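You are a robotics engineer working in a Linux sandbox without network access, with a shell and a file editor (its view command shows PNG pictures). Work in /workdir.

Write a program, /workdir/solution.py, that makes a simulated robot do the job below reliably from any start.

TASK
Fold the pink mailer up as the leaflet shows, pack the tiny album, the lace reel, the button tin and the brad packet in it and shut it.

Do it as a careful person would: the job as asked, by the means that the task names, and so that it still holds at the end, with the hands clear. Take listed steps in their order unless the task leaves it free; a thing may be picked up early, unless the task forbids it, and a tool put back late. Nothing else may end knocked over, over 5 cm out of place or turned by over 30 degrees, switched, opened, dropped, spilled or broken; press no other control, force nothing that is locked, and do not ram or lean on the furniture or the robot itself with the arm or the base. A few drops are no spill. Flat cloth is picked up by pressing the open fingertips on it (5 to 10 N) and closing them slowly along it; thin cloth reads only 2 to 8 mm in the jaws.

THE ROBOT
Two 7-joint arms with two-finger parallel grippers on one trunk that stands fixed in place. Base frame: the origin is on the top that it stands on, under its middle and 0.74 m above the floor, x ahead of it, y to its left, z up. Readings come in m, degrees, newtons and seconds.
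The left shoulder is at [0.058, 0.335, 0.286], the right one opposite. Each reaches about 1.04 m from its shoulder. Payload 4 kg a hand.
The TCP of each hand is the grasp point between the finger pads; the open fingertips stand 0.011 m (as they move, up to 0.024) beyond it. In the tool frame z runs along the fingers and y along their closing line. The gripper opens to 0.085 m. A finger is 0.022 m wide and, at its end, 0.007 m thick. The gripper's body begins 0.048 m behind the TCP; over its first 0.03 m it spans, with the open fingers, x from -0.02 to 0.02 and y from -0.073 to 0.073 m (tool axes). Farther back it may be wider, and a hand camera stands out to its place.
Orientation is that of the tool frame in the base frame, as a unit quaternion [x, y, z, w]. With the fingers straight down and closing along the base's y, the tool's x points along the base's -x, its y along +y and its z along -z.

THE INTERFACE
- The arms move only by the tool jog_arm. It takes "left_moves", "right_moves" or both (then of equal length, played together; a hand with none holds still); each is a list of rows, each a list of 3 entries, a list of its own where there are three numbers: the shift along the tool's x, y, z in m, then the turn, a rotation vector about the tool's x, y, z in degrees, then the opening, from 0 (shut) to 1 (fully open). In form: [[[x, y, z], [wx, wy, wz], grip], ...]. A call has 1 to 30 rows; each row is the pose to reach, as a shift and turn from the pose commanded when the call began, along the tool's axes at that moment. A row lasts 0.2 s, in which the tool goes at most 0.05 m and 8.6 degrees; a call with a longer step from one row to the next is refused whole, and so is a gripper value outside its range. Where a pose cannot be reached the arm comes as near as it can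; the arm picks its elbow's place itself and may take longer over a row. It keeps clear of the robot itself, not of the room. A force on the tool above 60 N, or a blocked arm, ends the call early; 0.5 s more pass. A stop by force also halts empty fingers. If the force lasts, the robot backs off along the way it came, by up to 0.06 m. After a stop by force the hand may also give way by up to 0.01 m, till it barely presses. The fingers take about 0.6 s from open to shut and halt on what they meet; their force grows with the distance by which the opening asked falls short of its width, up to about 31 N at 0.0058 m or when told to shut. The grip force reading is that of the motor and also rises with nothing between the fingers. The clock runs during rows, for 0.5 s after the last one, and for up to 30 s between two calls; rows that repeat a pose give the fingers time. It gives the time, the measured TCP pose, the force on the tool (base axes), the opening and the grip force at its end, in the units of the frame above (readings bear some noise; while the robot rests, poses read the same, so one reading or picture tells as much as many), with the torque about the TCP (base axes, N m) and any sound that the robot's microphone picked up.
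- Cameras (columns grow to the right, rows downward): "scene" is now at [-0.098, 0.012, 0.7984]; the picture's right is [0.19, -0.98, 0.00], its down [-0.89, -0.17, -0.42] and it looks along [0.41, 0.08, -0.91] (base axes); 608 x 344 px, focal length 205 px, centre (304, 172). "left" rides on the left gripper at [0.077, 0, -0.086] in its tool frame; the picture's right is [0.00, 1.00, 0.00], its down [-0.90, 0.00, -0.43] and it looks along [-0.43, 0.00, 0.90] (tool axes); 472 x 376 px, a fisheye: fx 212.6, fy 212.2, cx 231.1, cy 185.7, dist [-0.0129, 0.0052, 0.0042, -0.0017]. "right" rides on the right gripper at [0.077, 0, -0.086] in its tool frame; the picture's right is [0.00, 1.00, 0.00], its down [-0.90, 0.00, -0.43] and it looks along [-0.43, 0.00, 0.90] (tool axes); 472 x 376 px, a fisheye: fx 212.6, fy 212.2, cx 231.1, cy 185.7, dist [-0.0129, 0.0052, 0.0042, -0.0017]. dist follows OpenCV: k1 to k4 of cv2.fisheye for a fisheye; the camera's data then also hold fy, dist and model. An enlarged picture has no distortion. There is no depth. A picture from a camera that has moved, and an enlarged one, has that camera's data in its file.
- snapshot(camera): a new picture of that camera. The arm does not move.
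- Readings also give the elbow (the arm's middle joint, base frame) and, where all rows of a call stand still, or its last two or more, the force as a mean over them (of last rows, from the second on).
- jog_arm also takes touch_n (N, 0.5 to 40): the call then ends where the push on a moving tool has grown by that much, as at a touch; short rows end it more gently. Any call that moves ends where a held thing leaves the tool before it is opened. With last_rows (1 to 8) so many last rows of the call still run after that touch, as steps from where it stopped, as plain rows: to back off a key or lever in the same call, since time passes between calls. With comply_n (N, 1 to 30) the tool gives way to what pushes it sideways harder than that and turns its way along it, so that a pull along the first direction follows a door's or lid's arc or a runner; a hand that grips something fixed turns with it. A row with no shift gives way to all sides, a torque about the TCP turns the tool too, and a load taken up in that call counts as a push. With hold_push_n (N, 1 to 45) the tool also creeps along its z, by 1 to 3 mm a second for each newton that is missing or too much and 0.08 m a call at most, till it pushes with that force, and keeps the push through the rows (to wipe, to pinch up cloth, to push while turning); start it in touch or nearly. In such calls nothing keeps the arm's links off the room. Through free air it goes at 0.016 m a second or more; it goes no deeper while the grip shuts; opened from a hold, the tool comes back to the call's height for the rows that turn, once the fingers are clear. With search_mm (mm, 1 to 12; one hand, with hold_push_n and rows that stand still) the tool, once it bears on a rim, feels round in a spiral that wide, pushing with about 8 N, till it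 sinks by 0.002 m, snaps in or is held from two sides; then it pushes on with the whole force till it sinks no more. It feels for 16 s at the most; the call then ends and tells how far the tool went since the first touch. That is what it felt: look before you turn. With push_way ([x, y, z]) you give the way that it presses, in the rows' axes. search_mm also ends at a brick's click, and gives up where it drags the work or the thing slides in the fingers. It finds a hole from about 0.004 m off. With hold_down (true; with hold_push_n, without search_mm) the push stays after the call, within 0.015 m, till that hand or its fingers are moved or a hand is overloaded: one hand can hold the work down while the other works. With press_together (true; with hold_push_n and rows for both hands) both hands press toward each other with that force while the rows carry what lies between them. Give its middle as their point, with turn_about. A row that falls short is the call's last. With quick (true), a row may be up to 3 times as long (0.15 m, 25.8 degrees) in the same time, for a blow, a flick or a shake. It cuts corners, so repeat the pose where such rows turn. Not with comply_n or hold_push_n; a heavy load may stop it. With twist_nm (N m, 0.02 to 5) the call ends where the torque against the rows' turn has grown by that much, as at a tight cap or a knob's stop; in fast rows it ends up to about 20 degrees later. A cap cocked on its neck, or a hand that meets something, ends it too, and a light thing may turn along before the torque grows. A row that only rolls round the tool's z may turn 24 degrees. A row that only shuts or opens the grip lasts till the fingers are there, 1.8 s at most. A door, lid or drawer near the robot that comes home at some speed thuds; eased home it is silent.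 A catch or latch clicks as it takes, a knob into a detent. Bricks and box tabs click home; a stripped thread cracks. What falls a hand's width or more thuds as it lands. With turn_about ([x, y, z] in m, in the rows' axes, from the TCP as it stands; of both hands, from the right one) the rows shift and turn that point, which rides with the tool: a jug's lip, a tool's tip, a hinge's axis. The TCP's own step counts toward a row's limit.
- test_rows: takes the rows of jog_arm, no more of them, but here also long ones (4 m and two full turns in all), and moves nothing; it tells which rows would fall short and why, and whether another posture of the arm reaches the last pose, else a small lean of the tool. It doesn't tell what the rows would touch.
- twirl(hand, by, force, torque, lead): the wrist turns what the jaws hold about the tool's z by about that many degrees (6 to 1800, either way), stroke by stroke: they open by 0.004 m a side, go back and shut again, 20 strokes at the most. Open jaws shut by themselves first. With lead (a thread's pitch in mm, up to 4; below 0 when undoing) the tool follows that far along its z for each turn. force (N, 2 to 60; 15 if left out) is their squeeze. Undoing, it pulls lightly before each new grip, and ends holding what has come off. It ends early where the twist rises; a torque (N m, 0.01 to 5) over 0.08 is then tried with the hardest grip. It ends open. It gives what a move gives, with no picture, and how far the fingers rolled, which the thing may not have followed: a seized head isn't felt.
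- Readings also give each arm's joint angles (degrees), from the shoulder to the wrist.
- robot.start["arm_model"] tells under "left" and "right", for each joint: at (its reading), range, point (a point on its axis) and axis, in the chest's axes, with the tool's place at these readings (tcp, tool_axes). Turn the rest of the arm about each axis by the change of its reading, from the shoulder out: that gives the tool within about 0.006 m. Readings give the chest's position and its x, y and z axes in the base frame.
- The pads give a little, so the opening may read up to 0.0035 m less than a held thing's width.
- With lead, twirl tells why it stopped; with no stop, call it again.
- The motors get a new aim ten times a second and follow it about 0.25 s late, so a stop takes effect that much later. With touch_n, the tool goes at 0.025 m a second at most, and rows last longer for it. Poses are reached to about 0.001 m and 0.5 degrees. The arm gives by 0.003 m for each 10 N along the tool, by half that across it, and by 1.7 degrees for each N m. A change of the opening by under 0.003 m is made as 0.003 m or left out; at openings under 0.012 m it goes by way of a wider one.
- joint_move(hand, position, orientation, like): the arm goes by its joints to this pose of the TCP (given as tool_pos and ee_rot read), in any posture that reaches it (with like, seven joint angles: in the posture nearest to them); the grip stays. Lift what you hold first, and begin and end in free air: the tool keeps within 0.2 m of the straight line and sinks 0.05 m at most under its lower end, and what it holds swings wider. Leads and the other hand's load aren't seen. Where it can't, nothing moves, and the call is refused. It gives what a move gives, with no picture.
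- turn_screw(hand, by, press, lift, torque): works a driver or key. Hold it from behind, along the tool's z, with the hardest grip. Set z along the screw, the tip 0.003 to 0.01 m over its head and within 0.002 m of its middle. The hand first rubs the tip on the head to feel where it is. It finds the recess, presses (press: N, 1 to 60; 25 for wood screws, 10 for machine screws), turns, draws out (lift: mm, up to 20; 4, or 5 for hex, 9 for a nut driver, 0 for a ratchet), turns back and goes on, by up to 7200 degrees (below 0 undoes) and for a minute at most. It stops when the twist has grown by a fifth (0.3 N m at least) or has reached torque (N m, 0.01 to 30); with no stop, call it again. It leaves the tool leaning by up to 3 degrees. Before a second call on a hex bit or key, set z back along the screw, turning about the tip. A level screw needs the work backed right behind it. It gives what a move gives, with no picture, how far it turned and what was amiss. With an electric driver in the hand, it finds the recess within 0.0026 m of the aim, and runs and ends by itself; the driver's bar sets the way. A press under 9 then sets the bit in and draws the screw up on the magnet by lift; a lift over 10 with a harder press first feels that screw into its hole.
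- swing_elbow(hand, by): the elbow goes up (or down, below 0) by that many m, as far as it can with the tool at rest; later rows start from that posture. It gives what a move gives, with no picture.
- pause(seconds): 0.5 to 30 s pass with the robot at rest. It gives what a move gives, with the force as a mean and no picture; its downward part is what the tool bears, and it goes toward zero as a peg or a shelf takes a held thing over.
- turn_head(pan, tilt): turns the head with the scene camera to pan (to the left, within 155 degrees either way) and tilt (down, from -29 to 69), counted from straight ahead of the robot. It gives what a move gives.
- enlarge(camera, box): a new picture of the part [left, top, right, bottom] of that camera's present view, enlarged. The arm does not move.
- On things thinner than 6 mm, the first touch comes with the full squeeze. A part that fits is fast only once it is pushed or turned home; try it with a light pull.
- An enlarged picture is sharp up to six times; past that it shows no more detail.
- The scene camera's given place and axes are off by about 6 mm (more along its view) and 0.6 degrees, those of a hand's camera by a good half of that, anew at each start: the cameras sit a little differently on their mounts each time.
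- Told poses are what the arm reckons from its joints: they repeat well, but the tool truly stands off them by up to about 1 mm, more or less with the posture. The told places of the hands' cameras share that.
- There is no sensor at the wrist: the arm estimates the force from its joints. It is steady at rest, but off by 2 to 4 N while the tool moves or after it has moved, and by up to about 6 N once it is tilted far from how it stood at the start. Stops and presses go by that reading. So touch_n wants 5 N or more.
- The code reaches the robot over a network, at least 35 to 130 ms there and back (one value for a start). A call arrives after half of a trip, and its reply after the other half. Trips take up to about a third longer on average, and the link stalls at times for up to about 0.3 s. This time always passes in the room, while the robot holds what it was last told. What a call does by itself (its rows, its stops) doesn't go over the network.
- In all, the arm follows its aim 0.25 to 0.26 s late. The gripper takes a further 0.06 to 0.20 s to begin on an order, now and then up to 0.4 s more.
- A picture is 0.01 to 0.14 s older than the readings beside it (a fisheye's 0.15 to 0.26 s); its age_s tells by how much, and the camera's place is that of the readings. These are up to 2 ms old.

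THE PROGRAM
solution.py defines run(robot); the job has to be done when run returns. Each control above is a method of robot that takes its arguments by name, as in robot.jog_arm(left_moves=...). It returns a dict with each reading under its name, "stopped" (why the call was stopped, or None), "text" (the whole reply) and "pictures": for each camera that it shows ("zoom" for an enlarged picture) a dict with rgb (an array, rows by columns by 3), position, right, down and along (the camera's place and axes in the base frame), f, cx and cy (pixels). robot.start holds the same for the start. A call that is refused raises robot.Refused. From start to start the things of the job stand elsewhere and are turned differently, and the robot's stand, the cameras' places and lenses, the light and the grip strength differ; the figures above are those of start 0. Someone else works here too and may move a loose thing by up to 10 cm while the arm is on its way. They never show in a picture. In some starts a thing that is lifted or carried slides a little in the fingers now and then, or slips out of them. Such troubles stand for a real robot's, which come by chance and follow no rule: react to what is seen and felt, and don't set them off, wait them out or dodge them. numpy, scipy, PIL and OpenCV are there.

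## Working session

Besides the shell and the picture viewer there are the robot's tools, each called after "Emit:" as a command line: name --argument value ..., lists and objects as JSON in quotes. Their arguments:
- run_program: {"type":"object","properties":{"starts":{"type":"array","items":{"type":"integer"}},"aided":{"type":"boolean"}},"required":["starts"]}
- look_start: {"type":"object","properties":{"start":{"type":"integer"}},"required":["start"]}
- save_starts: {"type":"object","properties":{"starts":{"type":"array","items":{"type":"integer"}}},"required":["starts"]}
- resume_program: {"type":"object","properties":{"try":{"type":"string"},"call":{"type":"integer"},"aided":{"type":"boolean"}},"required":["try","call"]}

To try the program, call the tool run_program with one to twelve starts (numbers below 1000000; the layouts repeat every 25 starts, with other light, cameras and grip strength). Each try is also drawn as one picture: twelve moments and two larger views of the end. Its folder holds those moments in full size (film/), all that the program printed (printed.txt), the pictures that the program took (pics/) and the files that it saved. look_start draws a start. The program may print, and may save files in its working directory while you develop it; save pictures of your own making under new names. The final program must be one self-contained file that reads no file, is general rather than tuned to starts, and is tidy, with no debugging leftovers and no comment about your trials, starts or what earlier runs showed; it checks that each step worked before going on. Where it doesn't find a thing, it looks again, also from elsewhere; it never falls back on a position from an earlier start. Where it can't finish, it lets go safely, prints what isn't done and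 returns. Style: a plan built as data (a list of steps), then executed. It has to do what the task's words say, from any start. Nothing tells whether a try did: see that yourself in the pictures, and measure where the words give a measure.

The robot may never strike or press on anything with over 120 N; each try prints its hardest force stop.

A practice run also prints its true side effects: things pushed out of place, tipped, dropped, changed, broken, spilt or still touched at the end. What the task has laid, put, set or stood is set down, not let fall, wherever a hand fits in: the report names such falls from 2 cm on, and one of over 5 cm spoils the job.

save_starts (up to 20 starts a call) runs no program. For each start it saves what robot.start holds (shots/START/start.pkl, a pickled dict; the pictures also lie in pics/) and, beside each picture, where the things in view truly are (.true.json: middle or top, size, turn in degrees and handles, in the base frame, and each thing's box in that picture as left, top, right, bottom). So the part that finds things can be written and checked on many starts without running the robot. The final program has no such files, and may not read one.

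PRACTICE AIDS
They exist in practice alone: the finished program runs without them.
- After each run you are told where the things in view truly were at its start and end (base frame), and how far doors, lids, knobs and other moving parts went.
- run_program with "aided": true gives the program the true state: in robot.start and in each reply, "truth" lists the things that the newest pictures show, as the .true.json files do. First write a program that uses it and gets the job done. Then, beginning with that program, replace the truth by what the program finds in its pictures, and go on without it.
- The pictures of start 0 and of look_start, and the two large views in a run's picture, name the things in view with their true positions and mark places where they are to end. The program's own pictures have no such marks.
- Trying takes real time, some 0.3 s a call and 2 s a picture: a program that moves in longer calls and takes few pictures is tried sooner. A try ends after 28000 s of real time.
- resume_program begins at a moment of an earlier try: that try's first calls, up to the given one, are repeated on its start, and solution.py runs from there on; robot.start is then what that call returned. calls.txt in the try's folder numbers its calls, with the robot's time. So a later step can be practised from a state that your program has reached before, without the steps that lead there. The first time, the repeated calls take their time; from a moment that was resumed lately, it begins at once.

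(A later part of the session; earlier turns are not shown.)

```bash
cd /workdir; cat src/a_basics.py src/c_mailer.py src/d_vision.py
```

```text
"""Folds the pink mailer, packs the four goods into it and shuts it.

Lengths are in mm and angles in degrees, except at the robot's interface. The mailer's own frame has its
origin under the middle of its floor, x along the front wall, y toward the lid and z up.
"""
import contextlib
import functools
import itertools
from dataclasses import dataclass, field

import cv2
import numpy as np
from scipy import ndimage, sparse
from scipy.sparse.csgraph import dijkstra
from scipy.spatial import cKDTree
from scipy.spatial.transform import Rotation

X, Y, UP = np.eye(3)
SIDES = {-1: "left", 1: "right"}


class GiveUp(Exception):
    """The job cannot be finished; the text says why."""


# ---------------------------------------------------------------- geometry

def vec(*parts):
    return np.array(parts, float)


def norm(v):
    return np.sqrt(np.einsum("...i,...i", v, v))


def unit(v):
    return v / np.maximum(norm(v), 1e-9)[..., None]


def sin(a):
    return np.sin(np.radians(a))


def cos(a):
    return np.cos(np.radians(a))


def heading(v):
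    return np.degrees(np.arctan2(v[..., 1], v[..., 0]))


def toward(a):
    return np.stack([cos(a), sin(a), 0 * np.asarray(a)], -1)


def wrap(a):
    return (a + 180) % 360 - 180


def turn(axis, angle):
    return Rotation.from_rotvec(unit(axis) * np.radians(angle)).as_matrix()


def span(a, b, step):
    """Values from a to b, both included, at most one step apart."""
    return np.linspace(a, b, int(np.ceil(abs(b - a) / step)) + 1)


def grid(*axes):
    return np.stack(np.meshgrid(*axes, indexing="ij"), -1)


def plane(xs, ys, z=0.0):
    return grid(xs, ys, [z])[:, :, 0]


def arc(hinge, out, angle, radius):
    """A point of a flap that lay along `out` and has risen by this angle."""
    return hinge + radius * (out * cos(angle) + UP * sin(angle))


def carry(place, points):
    """Points of a thing in the base frame; its place is (x, y, yaw), or an array of such."""
    place, points = np.asarray(place, float), np.asarray(points, float)
    x, y, yaw = (place[..., i].reshape(place.shape[:-1] + (1,) * (points.ndim - 1)) for i in range(3))
    c, s = cos(yaw), sin(yaw)
    u, v = points[..., 0], points[..., 1]
    return np.stack([x + c * u - s * v, y + s * u + c * v, points[..., 2] + 0 * x], -1)


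def uncarry(place, points):
    return (points - place * vec(1, 1, 0)) @ turn(UP, place[2])


def finger_reach(gap):
    """How far the fingertips stand beyond the TCP."""
    return 24.0 - 0.935 * (56.9 - np.sqrt(57.1 ** 2 - (gap / 2 - 4.9) ** 2))


@dataclass
class Pose:
    """A hand's TCP, its axes and the gap between its fingers."""
    p: np.ndarray
    R: np.ndarray
    gap: float

    def shifted(self, d):
        return Pose(self.p + d, self.R, self.gap)

    def opened(self, gap):
        return Pose(self.p, self.R, gap)

    def at(self, place):
        return Pose(carry(place, self.p), turn(UP, place[2]) @ self.R, self.gap)

    @property
    def tip(self):
        return self.p + self.R[:, 2] * finger_reach(self.gap)


def aimed(tip, fingers, camera, gap=0.0):
    """The pose with the fingertips' middle at tip, the fingers along one way and the camera toward another."""
    z = unit(fingers)
    x = unit(camera - z * (camera @ z))
    return Pose(tip - z * finger_reach(gap), np.column_stack([x, np.cross(z, x), z]), gap)


def tool(tip, camera, gap=0.0, lean=0 * X, pad=None, back=0.0):
    """A hand that points down, with its body leaning toward `lean` by the angle that is its length.

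    With `pad`, the point given is not the middle but on the finger that lies that way: on its pad, or `back` behind it.
    """
    tilt = turn(np.cross(UP, lean), norm(lean))
    pose = aimed(np.asarray(tip, float), tilt @ -UP, tilt @ camera, gap)
    if pad is None:
        return pose
    return pose.shifted(-pose.R[:, 1] * np.sign(pose.R[:, 1] @ pad) * (gap / 2 + back))


def touching(pose, normal):
    """Draws shut fingers back from a surface through their tips' middle, till they just touch it."""
    return pose.shifted(normal * (abs(normal @ pose.R[:, :2]) @ (11, 8)))


def rows_through(start, path, step=48.0):
    """Poses along a path that are near enough to each other for one row each."""
    rows = []
    for a, b in zip([start] + path, path):
        swing = Rotation.from_matrix(a.R.T @ b.R).as_rotvec()
        n = max(1, int(np.ceil(max(norm(b.p - a.p) / step, np.degrees(norm(swing)) / 8.0) - 1e-6)))
        rows += [Pose(a.p + (b.p - a.p) * t, a.R @ Rotation.from_rotvec(swing * t).as_matrix(), b.gap)
                 for t in np.arange(1, n + 1) / n]
    return rows


# ---------------------------------------------------------------- the mailer

CARD = 3.0


def both_halves(half):
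    return half + [(-x, y) for x, y in half[::-1]]


def make_panels():
    """For each panel: the panel it hangs on, a point of its crease, the way it lies from there, and its flat outline."""
    panels = {
        "floor": (None, (0, 0), Y, both_halves([(108.4, -66.5), (108.4, 66.5)])),
        "front wall": ("floor", (0, -66.5), -Y,
                       both_halves([(106.5, -66.5), (106.5, -131.5), (11, -131.5), (8, -124), (1, -121)])),
        "back wall": ("floor", (0, 66.5), Y, both_halves([(106.5, 66.5), (106.5, 131.5)])),
        "lid": ("back wall", (0, 131.5), Y, both_halves([(98.5, 131.5), (98.5, 262)])),
        "tuck": ("lid", (0, 261.2), Y, both_halves([(93, 261.2), (93, 300), (90, 311), (82, 318.5), (71, 321.5)])),
    }
    ear = [(105, 69.5), (165, 69.5), (168.3, 73), (168.3, 113.5), (144, 127), (105, 130)]
    wing = [(97, 134), (107, 136), (117, 140.5), (129, 151), (141, 166.5), (153.7, 189.5), (153.7, 236), (97, 256.5)]
    for s, side in SIDES.items():
        for name, parent, crease, outline in (
                ("front ear", "front wall", 105, [(x, -y) for x, y in ear]),
                ("back ear", "back wall", 105, ear),
                ("outer wall", "floor", 108.4, [(108.4, -68), (173.2, -68), (173.2, 68), (108.4, 68)]),
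                ("wall top", side + " outer wall", 173.2, [(173.2, -64), (180, -64), (180, 64), (173.2, 64)]),
                ("inner wall", side + " wall top", 180, [(180, -64), (244.5, -61), (244.5, 61), (180, 64)]),
                ("wing", "lid", 97, wing)):
            panels[f"{side} {name}"] = (parent, (s * crease, 0), s * X, [(s * x, y) for x, y in outline])
    return panels


def rim_of(outline, step=7.0):
    """Points along an outline, counter-clockwise, with their outward directions; corners have none."""
    corners = np.c_[outline, np.zeros(len(outline))]
    if np.cross(corners, np.roll(corners, -1, 0))[:, 2].sum() < 0:
        corners = corners[::-1]
    points, outward = [], []
    for a, b in zip(corners, np.roll(corners, -1, 0)):
        for t in span(0, 1, step / norm(b - a))[:-1]:
            points.append(a + (b - a) * t)
            outward.append(np.cross(unit(b - a), UP) * (t > 0))
    return np.array(points), np.array(outward)


def face_of(outline, step=18.0):
    """Points spread over the inside of an outline."""
    outline = np.float32(outline)
    points = plane(*(span(a + 3, b - 3, step) for a, b in zip(outline.min(0), outline.max(0)))).reshape(-1, 3)
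    return points[[cv2.pointPolygonTest(outline, (x, y), True) > 2 for x, y, _ in points]]


PANELS = make_panels()
RIMS = {name: rim_of(panel[3]) for name, panel in PANELS.items()}
FACES = {name: face_of(panel[3]) for name, panel in PANELS.items()}
FLAT = dict.fromkeys(PANELS, 0.0)


def folded(angles):
    """For each panel the turn and shift that bring its flat points to their place in the mailer's frame."""
    frames = {None: (np.eye(3), UP * CARD / 2)}
    for name, (parent, crease, out, _) in PANELS.items():
        R, t = frames[parent]
        fold, crease = turn(np.cross(out, UP), angles[name]), vec(*crease, 0)
        frames[name] = (R @ fold, t + R @ (crease - fold @ crease))
    del frames[None]
    return frames


def cloud(angles, names=PANELS):
    """Points all over the named panels, in the mailer's frame."""
    return np.concatenate([FACES[name] @ R.T + t for name, (R, t) in folded(angles).items() if name in names])


def outline_cloud(angles):
    return np.concatenate([RIMS[name][0][::4] @ R.T + t for name, (R, t) in folded(angles).items()])


# ---------------------------------------------------------------- pictures

PINK = 0.05


class Picture:
    """A picture with its camera. A mount error is a shift and a turn in the camera's own axes."""

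    def __init__(self, data, mount, balls):
        self.data, self.mount = data, mount
        self.rgb = cv2.GaussianBlur(data["rgb"].astype(np.float32), (0, 0), 0.7) + 4
        self.pink = self.rgb @ np.float32([1, -2, 1]) / self.rgb.sum(-1)
        self.warm = np.log(self.rgb[..., 0] / self.rgb[..., 2])
        self.eye, axes = self.camera(mount)
        self.clear = np.ones(self.pink.shape, np.float32)
        for middle, radius in zip(balls[:, :3], balls[:, 3]):
            if (middle - self.eye) @ axes[:, 2] > 2 * radius + 25:
                ring = toward(np.arange(0, 360, 30)) @ aimed(middle, middle - self.eye, axes[:, 0]).R.T
                cv2.fillConvexPoly(self.clear, np.int32(self.pixels(middle + ring * (radius + 8))), 0)

    def camera(self, mount):
        axes = np.column_stack([self.data[k] for k in ("right", "down", "along")])
        return 1000 * np.array(self.data["position"]) + axes @ mount[:3], axes @ turn(mount[3:], norm(mount[3:]))

    def pixels(self, points, mount=None):
        eye, axes = self.camera(self.mount if mount is None else mount)
        d, data = (points - eye) @ axes, self.data
        if "dist" in data:
            angle = np.arctan2(norm(d[..., :2]), d[..., 2])[..., None]
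            flat = unit(d[..., :2]) * angle * np.polyval(np.r_[data["dist"][::-1], 1], angle ** 2)
        else:
            flat = d[..., :2] / np.maximum(d[..., 2:], 1)
        return flat * vec(data["f"], data.get("fy", data["f"])) + vec(data["cx"], data["cy"]) - 0.5

    def scale(self, point):
        """Pixels to a mm at this point."""
        return self.data["f"] / norm(point - self.eye)

    def step_down(self, image, pixels, normals, reach):
        """Where the image falls most along each normal, within reach: how far on, and the levels before and after."""
        offsets = np.arange(-np.ceil(reach) - 3, np.ceil(reach) + 3.1, 0.5)
        line = pixels[:, None] + normals[:, None] * offsets[:, None]
        sideways = normals[:, None, ::-1] * [1, -1]
        profile = np.mean([sample(image, line + sideways * k) for k in (-1.5, 0, 1.5)], 0)
        fall = profile[:, 4:-8] - profile[:, 8:-4]
        i, n = fall[:, 1:-1].argmax(1) + 1, np.arange(len(pixels))
        before, at, after = (fall[n, i + k] for k in (-1, 0, 1))
        nudge = np.clip((after - before) / (2 * np.maximum(2 * at - before - after, 1e-9)), -1, 1)
        return offsets[i + 6] + nudge / 2, profile[n, i], profile[n, i + 12]


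def sample(image, pixels):
    """The image's values at these pixels, or 0 outside it."""
    return ndimage.map_coordinates(image, [pixels[..., 1], pixels[..., 0]], order=1)


def solve(residuals, guess, prior, spread):
    """Robust Gauss-Newton steps; residuals are in mm. Returns the values and how uncertain each stays."""
    for _ in range(3):
        r = residuals(guess)
        J = np.column_stack([(residuals(guess + d) - r) / 0.05 for d in 0.05 * np.eye(len(guess))])
        weight = 1 / (1 + (r / max(0.6, 1.5 * np.median(abs(r)))) ** 2) / 4
        normal = J.T @ (J * weight[:, None]) + np.diag(spread ** -2.0)
        guess = guess - np.linalg.solve(normal, J.T @ (weight * r) + (guess - prior) / spread ** 2)
    return guess, np.sqrt(np.diag(np.linalg.inv(normal)))


# ---------------------------------------------------------------- seeing the mailer

def stencil(outline):
    image = np.zeros((660, 660), np.uint8)
    return cv2.fillPoly(image, [np.int32(np.round(outline)) + 330], 1).astype(bool)


STENCILS = {name: stencil(panel[3]) for name, panel in PANELS.items()}
RIM_PANEL = np.concatenate([[name] * len(RIMS[name][0]) for name in PANELS])


def first_hit(frames, eye, points):
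    """How far beyond each point the ray from the eye first meets the card; all in the mailer's frame."""
    nearest = np.full(len(points), np.inf)
    for name, (R, t) in frames.items():
        start, way = (eye - t) @ R, unit(points - eye) @ R
        length = -start[2] / np.where(abs(way[:, 2]) < 1e-6, 1e-6, way[:, 2])
        u, v = np.clip(np.round(start[:2] + way[:, :2] * length[:, None]) + 330, 0, 659).astype(int).T
        nearest = np.where(STENCILS[name][v, u], np.minimum(nearest, length), nearest)
    return nearest - norm(points - eye)


def rims(frames, eye):
    """The rims of the faces that are turned to the eye, and which way is outward as the eye sees it."""
    points, outward = [], []
    for name, (R, t) in frames.items():
        flat, out = RIMS[name]
        points.append((flat + UP * np.sign((eye - t) @ R[:, 2]) * CARD / 2) @ R.T + t)
        across = unit(np.cross(np.cross(UP, out) @ R.T, points[-1] - eye))
        outward.append(across * np.sign(np.sum(across * (out @ R.T), 1, keepdims=True)))
    return np.concatenate(points), np.concatenate(outward)


def outline_match(picture, place, angles, reach):
    """Finds the pink outline near where it should be.

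    Returns a function of place, angles and mount that tells how far off its points are, and the share that was found.
    """
    frames, eye = folded(angles), uncarry(place, picture.eye)
    points, outward = rims(frames, eye)
    free = np.all([np.isinf(first_hit(frames, eye, points + outward * d)) for d in (3, 4 + reach / 2)], 0)
    pixels = picture.pixels(carry(place, points))
    chosen = np.flatnonzero(free & (norm(outward) > 0.5) & (sample(picture.clear, pixels) > 0.5))
    normals = picture.pixels(carry(place, points + outward))[chosen] - pixels[chosen]
    scale, normals = norm(normals), unit(normals)
    offset, inside, outside = picture.step_down(picture.pink, pixels[chosen], normals, reach * picture.scale(place * vec(1, 1, 0)))
    good = (inside > PINK) & (outside < inside - 0.05) & (abs(offset) < reach * scale + 0.5)
    seen = pixels[chosen] + normals * offset[:, None]

    def misses(place, angles_now=angles, mount=None):
        now = points if angles_now is angles else rims(folded(angles_now), eye)[0]
        return (np.sum((picture.pixels(carry(place, now[chosen]), mount) - seen) * normals, 1) / scale)[good]

    misses.panels, misses.index = RIM_PANEL[chosen][good], chosen[good]
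    return misses, good.sum() / max(len(good), 30)


def search_mailer(picture, angles, near=None):
    """The place at which the mailer, so folded, lies most in the pink; anywhere, or within a hand's width of `near`."""
    red, green, blue = cv2.split(picture.rgb)
    pink = np.clip((picture.pink - PINK) / 0.04 + 0.5, 0, 1) * (blue > 0.8 * green) * (red < 2.2 * green)
    pink = np.maximum(pink, 0.5 * (1 - picture.clear))
    points = cloud(angles)

    def best_near(place, reach, swing, step, thin):
        places = place + grid(span(-reach, reach, step), span(-reach, reach, step), span(-swing, swing, step / 2)).reshape(-1, 3)
        blurred = cv2.GaussianBlur(pink, (0, 0), max(0.5, 0.4 * step * picture.scale(place * vec(1, 1, 0))))
        score = sample(blurred, picture.pixels(carry(places, points[::thin]))).mean(1)
        return score.max(), places[score.argmax()]

    def home_in(place, reach):
        for search in ((reach, 30, 20, 4), (21, 10, 7, 2), (6, 3, 2, 1)):
            score, place = best_near(place, *search)
        return score, place

    if near is not None:
        return home_in(near, 140)[1]
    cells = plane(span(0, 750, 10), span(-600, 600, 10))
    density = ndimage.gaussian_filter(sample(pink * picture.clear, picture.pixels(cells)), 10)
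    middle = cells.reshape(-1, 3)[density.argmax()]
    return max((home_in(middle + UP * yaw, 220) for yaw in range(0, 360, 60)), key=lambda found: found[0])[1]


def fit_mounts(looks, cameras):
    """Fits the cameras' mounts to looks at the flat mailer. A look is (rough place, {camera: picture}).

    Returns the mounts and the place in the last look.
    """
    n = len(cameras)
    values = prior = np.r_[np.zeros(6 * n), np.concatenate([place for place, _ in looks])]
    spread = np.r_[np.concatenate([np.repeat([6, 0.6] if c == "scene" else [3.5, 0.35], 3) for c in cameras]),
                   np.full(3 * len(looks), 50)]

    def unpack(values):
        return dict(zip(cameras, values[:6 * n].reshape(-1, 6))), values[6 * n:].reshape(-1, 3)

    for reach in (22, 12, 6, 3, 2):
        mounts, places = unpack(values)
        matches = []
        for i, (_, pictures) in enumerate(looks):
            for camera, picture in pictures.items():
                picture.mount = mounts[camera]
                matches.append((i, camera, outline_match(picture, places[i], FLAT, reach)[0]))

        def residuals(values):
            mounts, places = unpack(values)
            return np.concatenate([misses(places[i], mount=mounts[camera]) for i, camera, misses in matches])

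        values = solve(residuals, values, prior, spread)[0]
    mounts, places = unpack(values)
    return mounts, places[-1]


# ---------------------------------------------------------------- seeing the table

class Table:
    """The table's edge beside the flat mailer, and how far each spot is from the other things on the table."""
    CELL, CORNER = 5.0, vec(-300, -800)

    def __init__(self, picture, place):
        cells = plane(*(c + self.CELL * np.arange(n) for c, n in zip(self.CORNER, (240, 320))))
        pixels = picture.pixels(cells)
        beyond = ndimage.distance_transform_edt(~np.any(list(STENCILS.values()), 0))
        local = uncarry(place, cells)[..., :2] + 330
        from_mailer = ndimage.map_coordinates(beyond, [local[..., 1], local[..., 0]], order=1, cval=99)
        known = (sample(picture.clear, pixels) > 0.99) & (from_mailer > 8)
        warm = sample(picture.warm, pixels)
        self.tint = np.percentile(warm[known & (from_mailer < 50)], 40)
        wood = warm > max(self.tint, 0.18) + 0.25
        self.find_edge(picture, cells, np.where(wood, 1, -1) * known * (norm(cells - place * vec(1, 1, 0)) < 480))
        shade = np.log(sample(picture.rgb[..., 1], pixels) + 1)
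        marked = abs(shade - ndimage.median_filter(shade, 7)) > 0.12
        things = ndimage.binary_opening(wood & known, np.ones((2, 2))) | (marked & ndimage.binary_erosion(known, iterations=2))
        things = ndimage.binary_closing(things & (self.inside(cells) > 12), np.ones((9, 9))) & (from_mailer > 4)
        self.things = ndimage.binary_opening(ndimage.binary_fill_holes(things), np.ones((5, 5)))
        self.free = self.CELL * (ndimage.distance_transform_edt(~self.things) - ndimage.distance_transform_edt(self.things))

    def find_edge(self, picture, cells, votes):
        best = 0
        for out in toward(np.arange(-180, 180, 1.5)):
            profile = np.bincount(np.int32((cells @ out).ravel() / 5 + 300), votes.ravel(), 600)
            before = np.cumsum(profile) - profile
            contrast = np.maximum(profile.sum() - before, 0) * np.maximum(-before, 0)
            if contrast.max() > best:
                best, self.out, self.offset = contrast.max(), out, 5 * (contrast.argmax() - 300)
        along = np.cross(UP, self.out)
        middle = np.mean(cells[votes != 0] @ along)
        for reach in (14, 6):
            marks = span(middle - 450, middle + 450, 6)
            points = self.out * self.offset + along * marks[:, None]
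            pixels = picture.pixels(points)
            normals = picture.pixels(points + self.out) - pixels
            offset, inner, outer = picture.step_down(-picture.warm, pixels, unit(normals), reach * norm(normals).mean())
            good = (inner - outer > 0.25) & (sample(picture.clear, pixels) > 0.5)
            good &= sample(picture.pink, pixels - 8 * normals) < PINK
            if good.sum() < 20:
                raise GiveUp("the table's edge was not found")
            miss = (offset / norm(normals))[good]
            shift, slope = solve(lambda v: v[0] + v[1] * marks[good] / 100 - miss, vec(0, 0), 0, vec(50, 50))[0]
            self.out, self.offset = unit(self.out - along * slope / 100), self.offset + shift
            along = np.cross(UP, self.out)

    def inside(self, points):
        """How far points lie within the edge."""
        return self.offset - points @ self.out

    def clearance(self, points):
        """How far points lie over the table or beside it."""
        return np.hypot(np.maximum(points[..., 2], 0), np.minimum(self.inside(points), 0))

    def room(self, points):
        """How far points lie from the other things."""
        i, j = np.moveaxis(np.int32((points[..., :2] - self.CORNER) / self.CELL + 0.5), -1, 0)
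        return self.free[np.clip(i, 0, self.free.shape[0] - 1), np.clip(j, 0, self.free.shape[1] - 1)]
```

```bash
cd /workdir; cat src/e_goods.py src/f_strokes.py
```

```text
# ---------------------------------------------------------------- the goods

GRIP_HEIGHT, CARRY_HEIGHT = 9.0, 82.0


@dataclass
class Good:
    """Its size across the grip, along it and up; its slot in the mailer; and the grips (camera side, lean) that fit there."""
    width: float
    length: float
    height: float
    round: bool
    slot: tuple
    grips: tuple

    def distance(self, points):
        """How far points of its own frame lie outside it, seen from above."""
        if self.round:
            return norm(points[..., :2]) - self.width / 2
        beyond = abs(points[..., :2]) - vec(self.width, self.length) / 2
        return norm(np.maximum(beyond, 0)) + np.minimum(beyond.max(-1), 0)


@dataclass
class Spot:
    """Where a good lies: its place, the height of what it lies on, and whether that is the mailer's floor."""
    place: np.ndarray
    floor: float
    packed: bool = False


BACK_ROW, FRONT_ROW = ((-1, 14), (-1, 30)), ((-1, 6), (1, 10))
GOODS = {
    "tiny album": Good(70, 54, 20, False, (26, 29), BACK_ROW),
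    "lace reel": Good(46, 46, 19, True, (-36, -26), FRONT_ROW),
    "button tin": Good(44, 44, 19, True, (36, -26), FRONT_ROW),
    "brad packet": Good(36, 52, 18, False, (-43, 29), BACK_ROW),
}


# ---------------------------------------------------------------- strokes, in the mailer's frame
# Each begins and ends in free air. s is the side that the hand works from: -1 left, 1 right.
# A crease springs back by about half, so flaps are folded far past their place and held there a moment.

ROLL_AT = 2.0


@dataclass
class Move:
    poses: list
    step: float = 48.0      # the longest way in a row
    dwell: float = 0.0      # seconds of rest afterwards
    press: float = 0.0      # if given, the hand bears down with this force all the while


def hook(crease, out, length, camera, end, slant=0 * X):
    """Presses a pad on the cut edge of a flat flap and lifts it by that, so that it stays off the table."""
    def at(angle, beyond, z=0.0):
        tip = arc(crease, out, angle, length + beyond) + UP * (z + 11 * sin(norm(slant)))
        return tool(tip, camera, 40, out * 8 + slant, pad=out)

    return [Move([at(0, 12, 60), at(0, 7, 6)]), Move([at(0, 6, 2), at(0, 6)], 3),
            Move([at(0, -11)] * 2 + [at(a, -11) for a in span(5, end, 5)], 5),
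            Move([at(a, -11) for a in span(end, 60, 10)] + [at(55, 12), at(50, 32), at(50, 32, 40)], 20)]


def push_front_wall(s, x, aside, outward, start, end, dwell):
    def at(angle, radius=50):
        lean = s * X * aside - Y * max(outward, np.interp(angle, [60, 130], [22, 0]))
        normal = arc(0 * X, -Y, angle - 90, 1)
        return touching(tool(arc(vec(s * x, -66.5, 1.5), -Y, angle, radius) + normal * 1.5, s * X, 0, lean), normal)

    outside = at(start).shifted(-Y * 25)
    return [Move([outside.shifted(UP * 70), outside]), Move([at(a) for a in span(start, end, 10)], 20, dwell),
            Move([at(a) for a in span(end, 70, 15)] + [at(70, 100)])]


def push_back_wall(s, start, end, dwell, leave):
    """Comes in from the side, under the lid where it hangs over the table's edge, and sweeps it up clear of the wing."""
    def at(angle):
        up, back = arc(0 * X, Y, angle, 1), arc(0 * X, Y, angle - 90, 1)
        rise, tilt = np.interp(angle, [0, 45, 100, 150], [0, 18, 35, 20]), np.interp(angle, [0, 45, 90, 150], [-22, 10, 25, 62])
        body = (s * X * cos(rise) + up * sin(rise)) * cos(tilt) + back * sin(tilt)
        touch = vec(s * 80, 66.5, 1.5) + up * np.interp(angle, [25, 90, 125], [155, 100, 52]) + back * 1.5
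        return touching(aimed(touch, -body, back), back)

    before, after = at(start).shifted(s * X * 100), at(leave).shifted(s * X * 100)
    return [Move([before.shifted(UP * max(20, 60 - before.tip[2])), before]),
            Move([at(a) for a in span(start, end, 8)], dwell=dwell),
            Move([at(a) for a in span(end, leave, 10)] + [after, after.shifted(UP * 30 + s * X * 20)])]


def swing(s, w, angle):
    """For a flap on an upright crease of the front (w = -1) or back (1): the way it points and the way it moves."""
    return s * X * cos(angle) - w * Y * sin(angle), -s * X * sin(angle) - w * Y * cos(angle)


def fold_ear(s, w):
    """The hand turns with the ear, so that its flat side passes the lid and the other ear."""
    def at(angle, radius=42, z=14):
        along, ahead = swing(s, w, angle)
        if w > 0:
            lean = s * X * np.interp(angle, [0, 60, 150], [45, 40, 16]) - Y * np.interp(angle, [0, 90, 150], [0, 10, 20])
            z += np.interp(angle, [40, 120], [18, 0])
        else:
            lean = s * X * 8 - ahead * 10
        camera = swing(s, 1, np.interp(angle, [0, 90], [0, 90]))[0]
        return touching(tool(vec(s * 105, w * 66.5, z) + along * radius - ahead * 2, camera, 0, lean), -ahead)

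    start, entry = (-40, [at(-40, 110, 70), at(-40, 110)]) if w > 0 else (-68, [at(-68, 42, 105)])
    return [Move(entry + [at(a) for a in span(start, 155, 15)], dwell=3),
            Move([at(a) for a in span(155, 60, 15)] + [at(60, 42, 60), at(60, 60, 100)])]


def latch_side_wall(s):
    """Squeezes the inner wall against the outer one, leans over, and presses the ridge with the palm.

    A tight grip sets the tabs over their slots; once they are started, a looser one lets them slide home and click.
    """
    def at(gap, z, lean=36, x=105.0):
        pose = tool(vec(s * x, ROLL_AT, z), -Y, gap, -Y * lean)
        return pose.shifted(pose.R[:, 2] * 18)

    closing = [at(36, 49, 6, 92.5), at(28, 46, 6, 96.5), at(20, 44, 6, 100.5), at(14, 43, 6), at(14, 43, 6), at(14, 43)]
    push = [Move([at(14, 28)] * 6 + [at(0, 28)] * 4, press=15), Move([at(0, 28)] * 9 + [at(8, 28)] * 7, press=44)]
    return [Move(closing), Move([at(14, 28)], 4), *push, *push, Move([at(8, 44)] + [at(36, 52)] * 3 + [at(36, 145)])]


def roll_side_wall(s):
    """Stands the side up and rolls its inner wall over the ears."""
    out = s * X

    def lift(angle):
        lean = out * np.interp(angle, [30, 100], [45, 22]) - Y * np.interp(angle, [20, 70], [0, 6])
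        return tool(arc(vec(s * 108.4, ROLL_AT, 0), out, angle, 112), -Y, 0, lean, pad=-out, back=9)

    def roll(angle, gap):
        touch = arc(vec(s * 105, ROLL_AT, 70), out, angle, 45) + arc(0 * X, out, angle - 90, 3)
        lean = out * np.interp(angle, [90, 180, 230], [25, 5, 0]) - Y * 6
        return tool(touch, -Y, gap, lean, pad=-out, back=9 * np.clip(2 * sin(angle), 0, 1))

    outside = lift(8.3).shifted(out * 45)
    rolling = ((140, 0), (155, 10), (160, 35), (165, 62), (185, 62), (200, 60), (215, 54), (228, 46))
    return [Move([outside.shifted(UP * 60), outside]),
            Move([lift(a) for a in span(8.3, 105, 7)], 22),
            Move([roll(*state) for state in rolling], 10)] + latch_side_wall(s)


def reroll_side_wall(s):
    """For a side that has sprung open again: the outer finger stands it up, then the inner one sweeps the inner wall down."""
    def at(angle, lean, gap):
        return tool(arc(vec(s * 110, ROLL_AT, 0), s * X, angle, 56), -Y, gap, s * X * lean - Y * 6, pad=s * X)

    states = ((25, 55, 85), (60, 42, 85), (90, 25, 70), (90, 0, 44))
    outside = at(*states[0]).shifted(s * X * 30)
    return [Move([outside.shifted(UP * 80), outside]), Move([at(*state) for state in states], 12)] + latch_side_wall(s)


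def on_lid(lid, from_tuck=0.0):
    """A point on the lid's middle line, this far short of the tuck's crease; the lid stands upright at 0 and is shut at 90."""
    return vec(0, 66.5, 66.5) + lid_way(lid) * (129.7 - from_tuck)


def lid_way(angle):
    return UP * cos(angle) - Y * sin(angle)


def bend_tuck(s):
    """Pinches the tuck from the side and twists it about its crease."""
    def at(angle, gap, beside=0):
        return aimed(on_lid(-3) + lid_way(angle) * 30 + s * X * (64 + beside), -s * X, -lid_way(angle), gap)

    return [Move([at(0, 40, 70), at(0, 40)] + [at(0, 0)] * 4 + [at(a, 0) for a in span(0, 122, 7)]),
            Move([at(a, 0) for a in span(122, 65, 7)] + [at(65, 30)] * 3 + [at(65, 30, 110)])]


def fold_wing(s, lid):
    """Pushes low down and far out, so that the wing's crease yields before the lid's; the lid still gives a little."""
    def at(angle, beyond=0):
        along, ahead = swing(s, 1, angle)
        radius, height = np.interp(angle, [0, 90, 130], [49, 46, 44]) + beyond, np.interp(angle, [60, 130], [44, 55])
        tipped = turn(X, lid + np.interp(angle, [0, 30, 70, 110], [0, 8, 8, 0]))
        lean = s * X * np.interp(angle, [0, 90], [30, 45]) - Y * np.interp(angle, [0, 90, 150], [0, 10 + lid / 2, 30 + lid / 2])
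        return tool(vec(s * 97, 66.5, 66.5) + tipped @ (UP * height + along * radius - ahead * 13), s * X, 0, lean)

    return [Move([at(-45, 65)] + [at(a) for a in span(-45, 176, 12)], dwell=4),
            Move([at(a) for a in span(176, 60, 12)] + [at(60, 55)])]


def shut_lid(s):
    """Tips the lid forward, straddles its corner to bend the tuck behind the front wall, and pushes it home."""
    def rear_pad(lid, from_tuck, gap, lean):
        return tool(on_lid(lid, from_tuck) + lid_way(lid - 90) * 1.5 - s * X * 25, s * X, gap, Y * lean, pad=Y)

    def straddle(lid, tuck, on_tuck):
        rear = on_lid(lid, 45) + lid_way(lid - 90) * 1.5
        front = on_lid(lid) + lid_way(lid + tuck) * on_tuck + lid_way(lid + tuck - 90) * 1.5
        lean = np.degrees(np.arctan2(rear[2] - front[2], rear[1] - front[1]))
        return tool((rear + front) / 2 - s * X * 25, s * X, norm(rear - front), -Y * lean)

    first, last = rear_pad(-16, 25, 85, 20), rear_pad(93, 30, 65, 8)
    return [Move([first.shifted(UP * 95), first]),
            Move([rear_pad(a, 25, 85, 20) for a in span(-16, 32, 6)], 15),
            Move([straddle(32, 63, 45)], 8),
            Move([straddle(a, 63, 42) for a in span(32, 45, 5)]
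                 + [straddle(45, a, np.interp(a, [60, 110], [42, 33])) for a in span(63, 110, 5)], 15),
            Move([straddle(a, 110, 33) for a in span(50, 73, 5)]
                 + [rear_pad(72, 45, 56, -10), rear_pad(72, 40, 65, 0)] + [rear_pad(a, 30, 65, 8) for a in span(73, 93, 5)], 6),
            Move([last.shifted(UP * 100)], 25)]


def pinch_front_wall(s, lean, gap, z=0.0):
    return tool(vec(s * 35, -66.5, 33 + z), s * X, gap, s * X * lean)


@functools.cache
def holders(x, y, ways, leans):
    """Shut fingers just over flat card, to hold the mailer down, leaning these ways by these angles."""
    return [touching(tool(vec(x, y, CARD + 1), toward(way), 0, toward(way) * lean), UP) for lean in leans for way in ways]


def wall_holder(s, camera):
    """The lower pad of a slanted hand just over a finished side wall."""
    return tool(vec(s * 106, 0, 71), camera, 35, s * X * 55, pad=-s * X)


def set_in(slot, camera, lean, gap, z=0.0):
    """The grip on a good that lies at its slot, or this far over it."""
    return tool(vec(*slot, CARD + GRIP_HEIGHT + z), camera, gap, -Y * lean)


# ---------------------------------------------------------------- the plan

@dataclass
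class Way:
    """One way to do a step: a stroke, the poses in which the other hand may hold, and what it needs of the table.

    `when` names a panel and the range of its angle that the stroke is made for.
    """
    moves: list
    holders: list = field(default_factory=list)
    on_table: list = field(default_factory=list)
    off_table: list = field(default_factory=list)
    grip: tuple = None
    when: tuple = ("floor", -1, 1)

    def suits(self, angles):
        panel, low, high = self.when
        return low <= angles[panel] < high

    @property
    def poses(self):
        return [pose for move in self.moves for pose in move.poses]


@dataclass
class Step:
    """A fold is done once its panel stands at `least` degrees, from which it may then sag by `slack`.

    A packing step is done once its good lies in the mailer.
    """
    name: str
    ways: list
    panel: str = None
    least: float = 0.0
    leaves: dict = field(default_factory=dict)
    slack: float = 8.0
    good: str = None
    needed: bool = True


def make_plan(first):
    """The steps in the leaflet's order; `first` is the side that goes first."""
    both = (first, -first)

    def near_back(s):
        return holders(s * 45, 50, (90, 45, 135, 0, 180), (16, 33))

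    def inside(s, x=52, y=-8):
        return holders(s * x, y, (90 - s * 90,), (10, 22))

    @functools.cache
    def on_wall(s):
        return [wall_holder(s, Y), wall_holder(s, -Y)]

    def beyond_edge(s):
        return [(s * 70, 130), (s * 280, 130)]

    def ears(wall, angle):
        return {f"{side} {wall} ear": angle for side in SIDES.values()}

    front_pushes = ((60, 15, 0), (60, 10, 25), (50, 35, 12), (10, 0, 0), (10, 0, 28))
    plan = [
        Step("hook the front wall up",
             [Way(hook(vec(s * 45, -66.5, 0), -Y, 65, c * X, 110), near_back(s)) for s in both for c in both],
             "front wall", 36, {"front wall": 52}),
        Step("fold the front wall",
             [Way(push_front_wall(-s, *push, 30, 172, 5), near_back(s)) for push in front_pushes for s in both],
             "front wall", 82, {"front wall": 92, **ears("front", -40)}, 25),
        Step("lift the back wall",
             [Way(push_back_wall(s, -18, 100, 0, 15), inside(-s, 30, -10), [], beyond_edge(s)) for s in both], "back wall", 28, {"back wall": 42}),
        Step("fold the back wall",
             [Way(push_back_wall(s, 10, 158, 22, 60), holders(-s * 212, 0, (90 + s * 90, 90, -90), (8, 25)),
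                  [(-s * 212, 20)], beyond_edge(s)) for s in both],
             "back wall", 82, {"back wall": 90, "lid": -3, **ears("back", -12)}, 25),
    ]
    for s in both:
        for w, wall in ((1, "back"), (-1, "front")):
            ear = f"{SIDES[s]} {wall} ear"
            plan.append(Step(f"fold the {ear} in", [Way(fold_ear(s, w), inside(-s))], ear, 62, {ear: 88}))
    plan += [
        Step("square the front wall", [Way(push_front_wall(s, 60, 15, 0, 60, 102, 0.5), inside(-s)) for s in both],
             "front wall", 86, {"front wall": 90}, needed=False),
    ]
    for s in both:
        outer, top, inner = (f"{SIDES[s]} {part}" for part in ("outer wall", "wall top", "inner wall"))
        flap = [(s * 244, 0)]
        plan += [
            Step(f"hook the {inner} up", [Way(hook(vec(s * 176.6, 0, 0), s * X, 68, -Y, 60), inside(-s), flap)], inner, 14, {inner: 24}),
            Step(f"roll the {SIDES[s]} side in",
                 [Way(roll_side_wall(s), inside(-s), when=(outer, -90, 28)), Way(reroll_side_wall(s), inside(-s), when=(outer, 28, 180))],
                 outer, 84, {outer: 90, top: 90, inner: 90}),
        ]
    for name, good in GOODS.items():
        stops = ((good.slot[0], -45), CARRY_HEIGHT + 10), (good.slot, CARRY_HEIGHT), (good.slot, 0)
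        ways = [Way([Move([set_in(spot, c * Y, lean, good.width + 7, z) for spot, z in stops])], grip=(c, lean))
                for c, lean in good.grips]
        plan.append(Step(f"pack the {name}", ways, good=name))
    plan.append(Step("bend the tuck", [Way(bend_tuck(s), on_wall(-s)) for s in both], "tuck", 50, {"tuck": 63}))
    for s in both:
        wing = f"{SIDES[s]} wing"
        ways = [Way(fold_wing(s, lid), on_wall(-s), when=("lid", low, high)) for lid, low, high in ((0, -90, 8), (15, 8, 22), (29, 22, 180))]
        plan.append(Step(f"fold the {wing} in", ways, wing, 83, {wing: 91}))
    plan.append(Step("shut the lid", [Way(shut_lid(s), on_wall(-s)) for s in both], "lid", 86, {"lid": 91, "tuck": 90}))
    return plan
```

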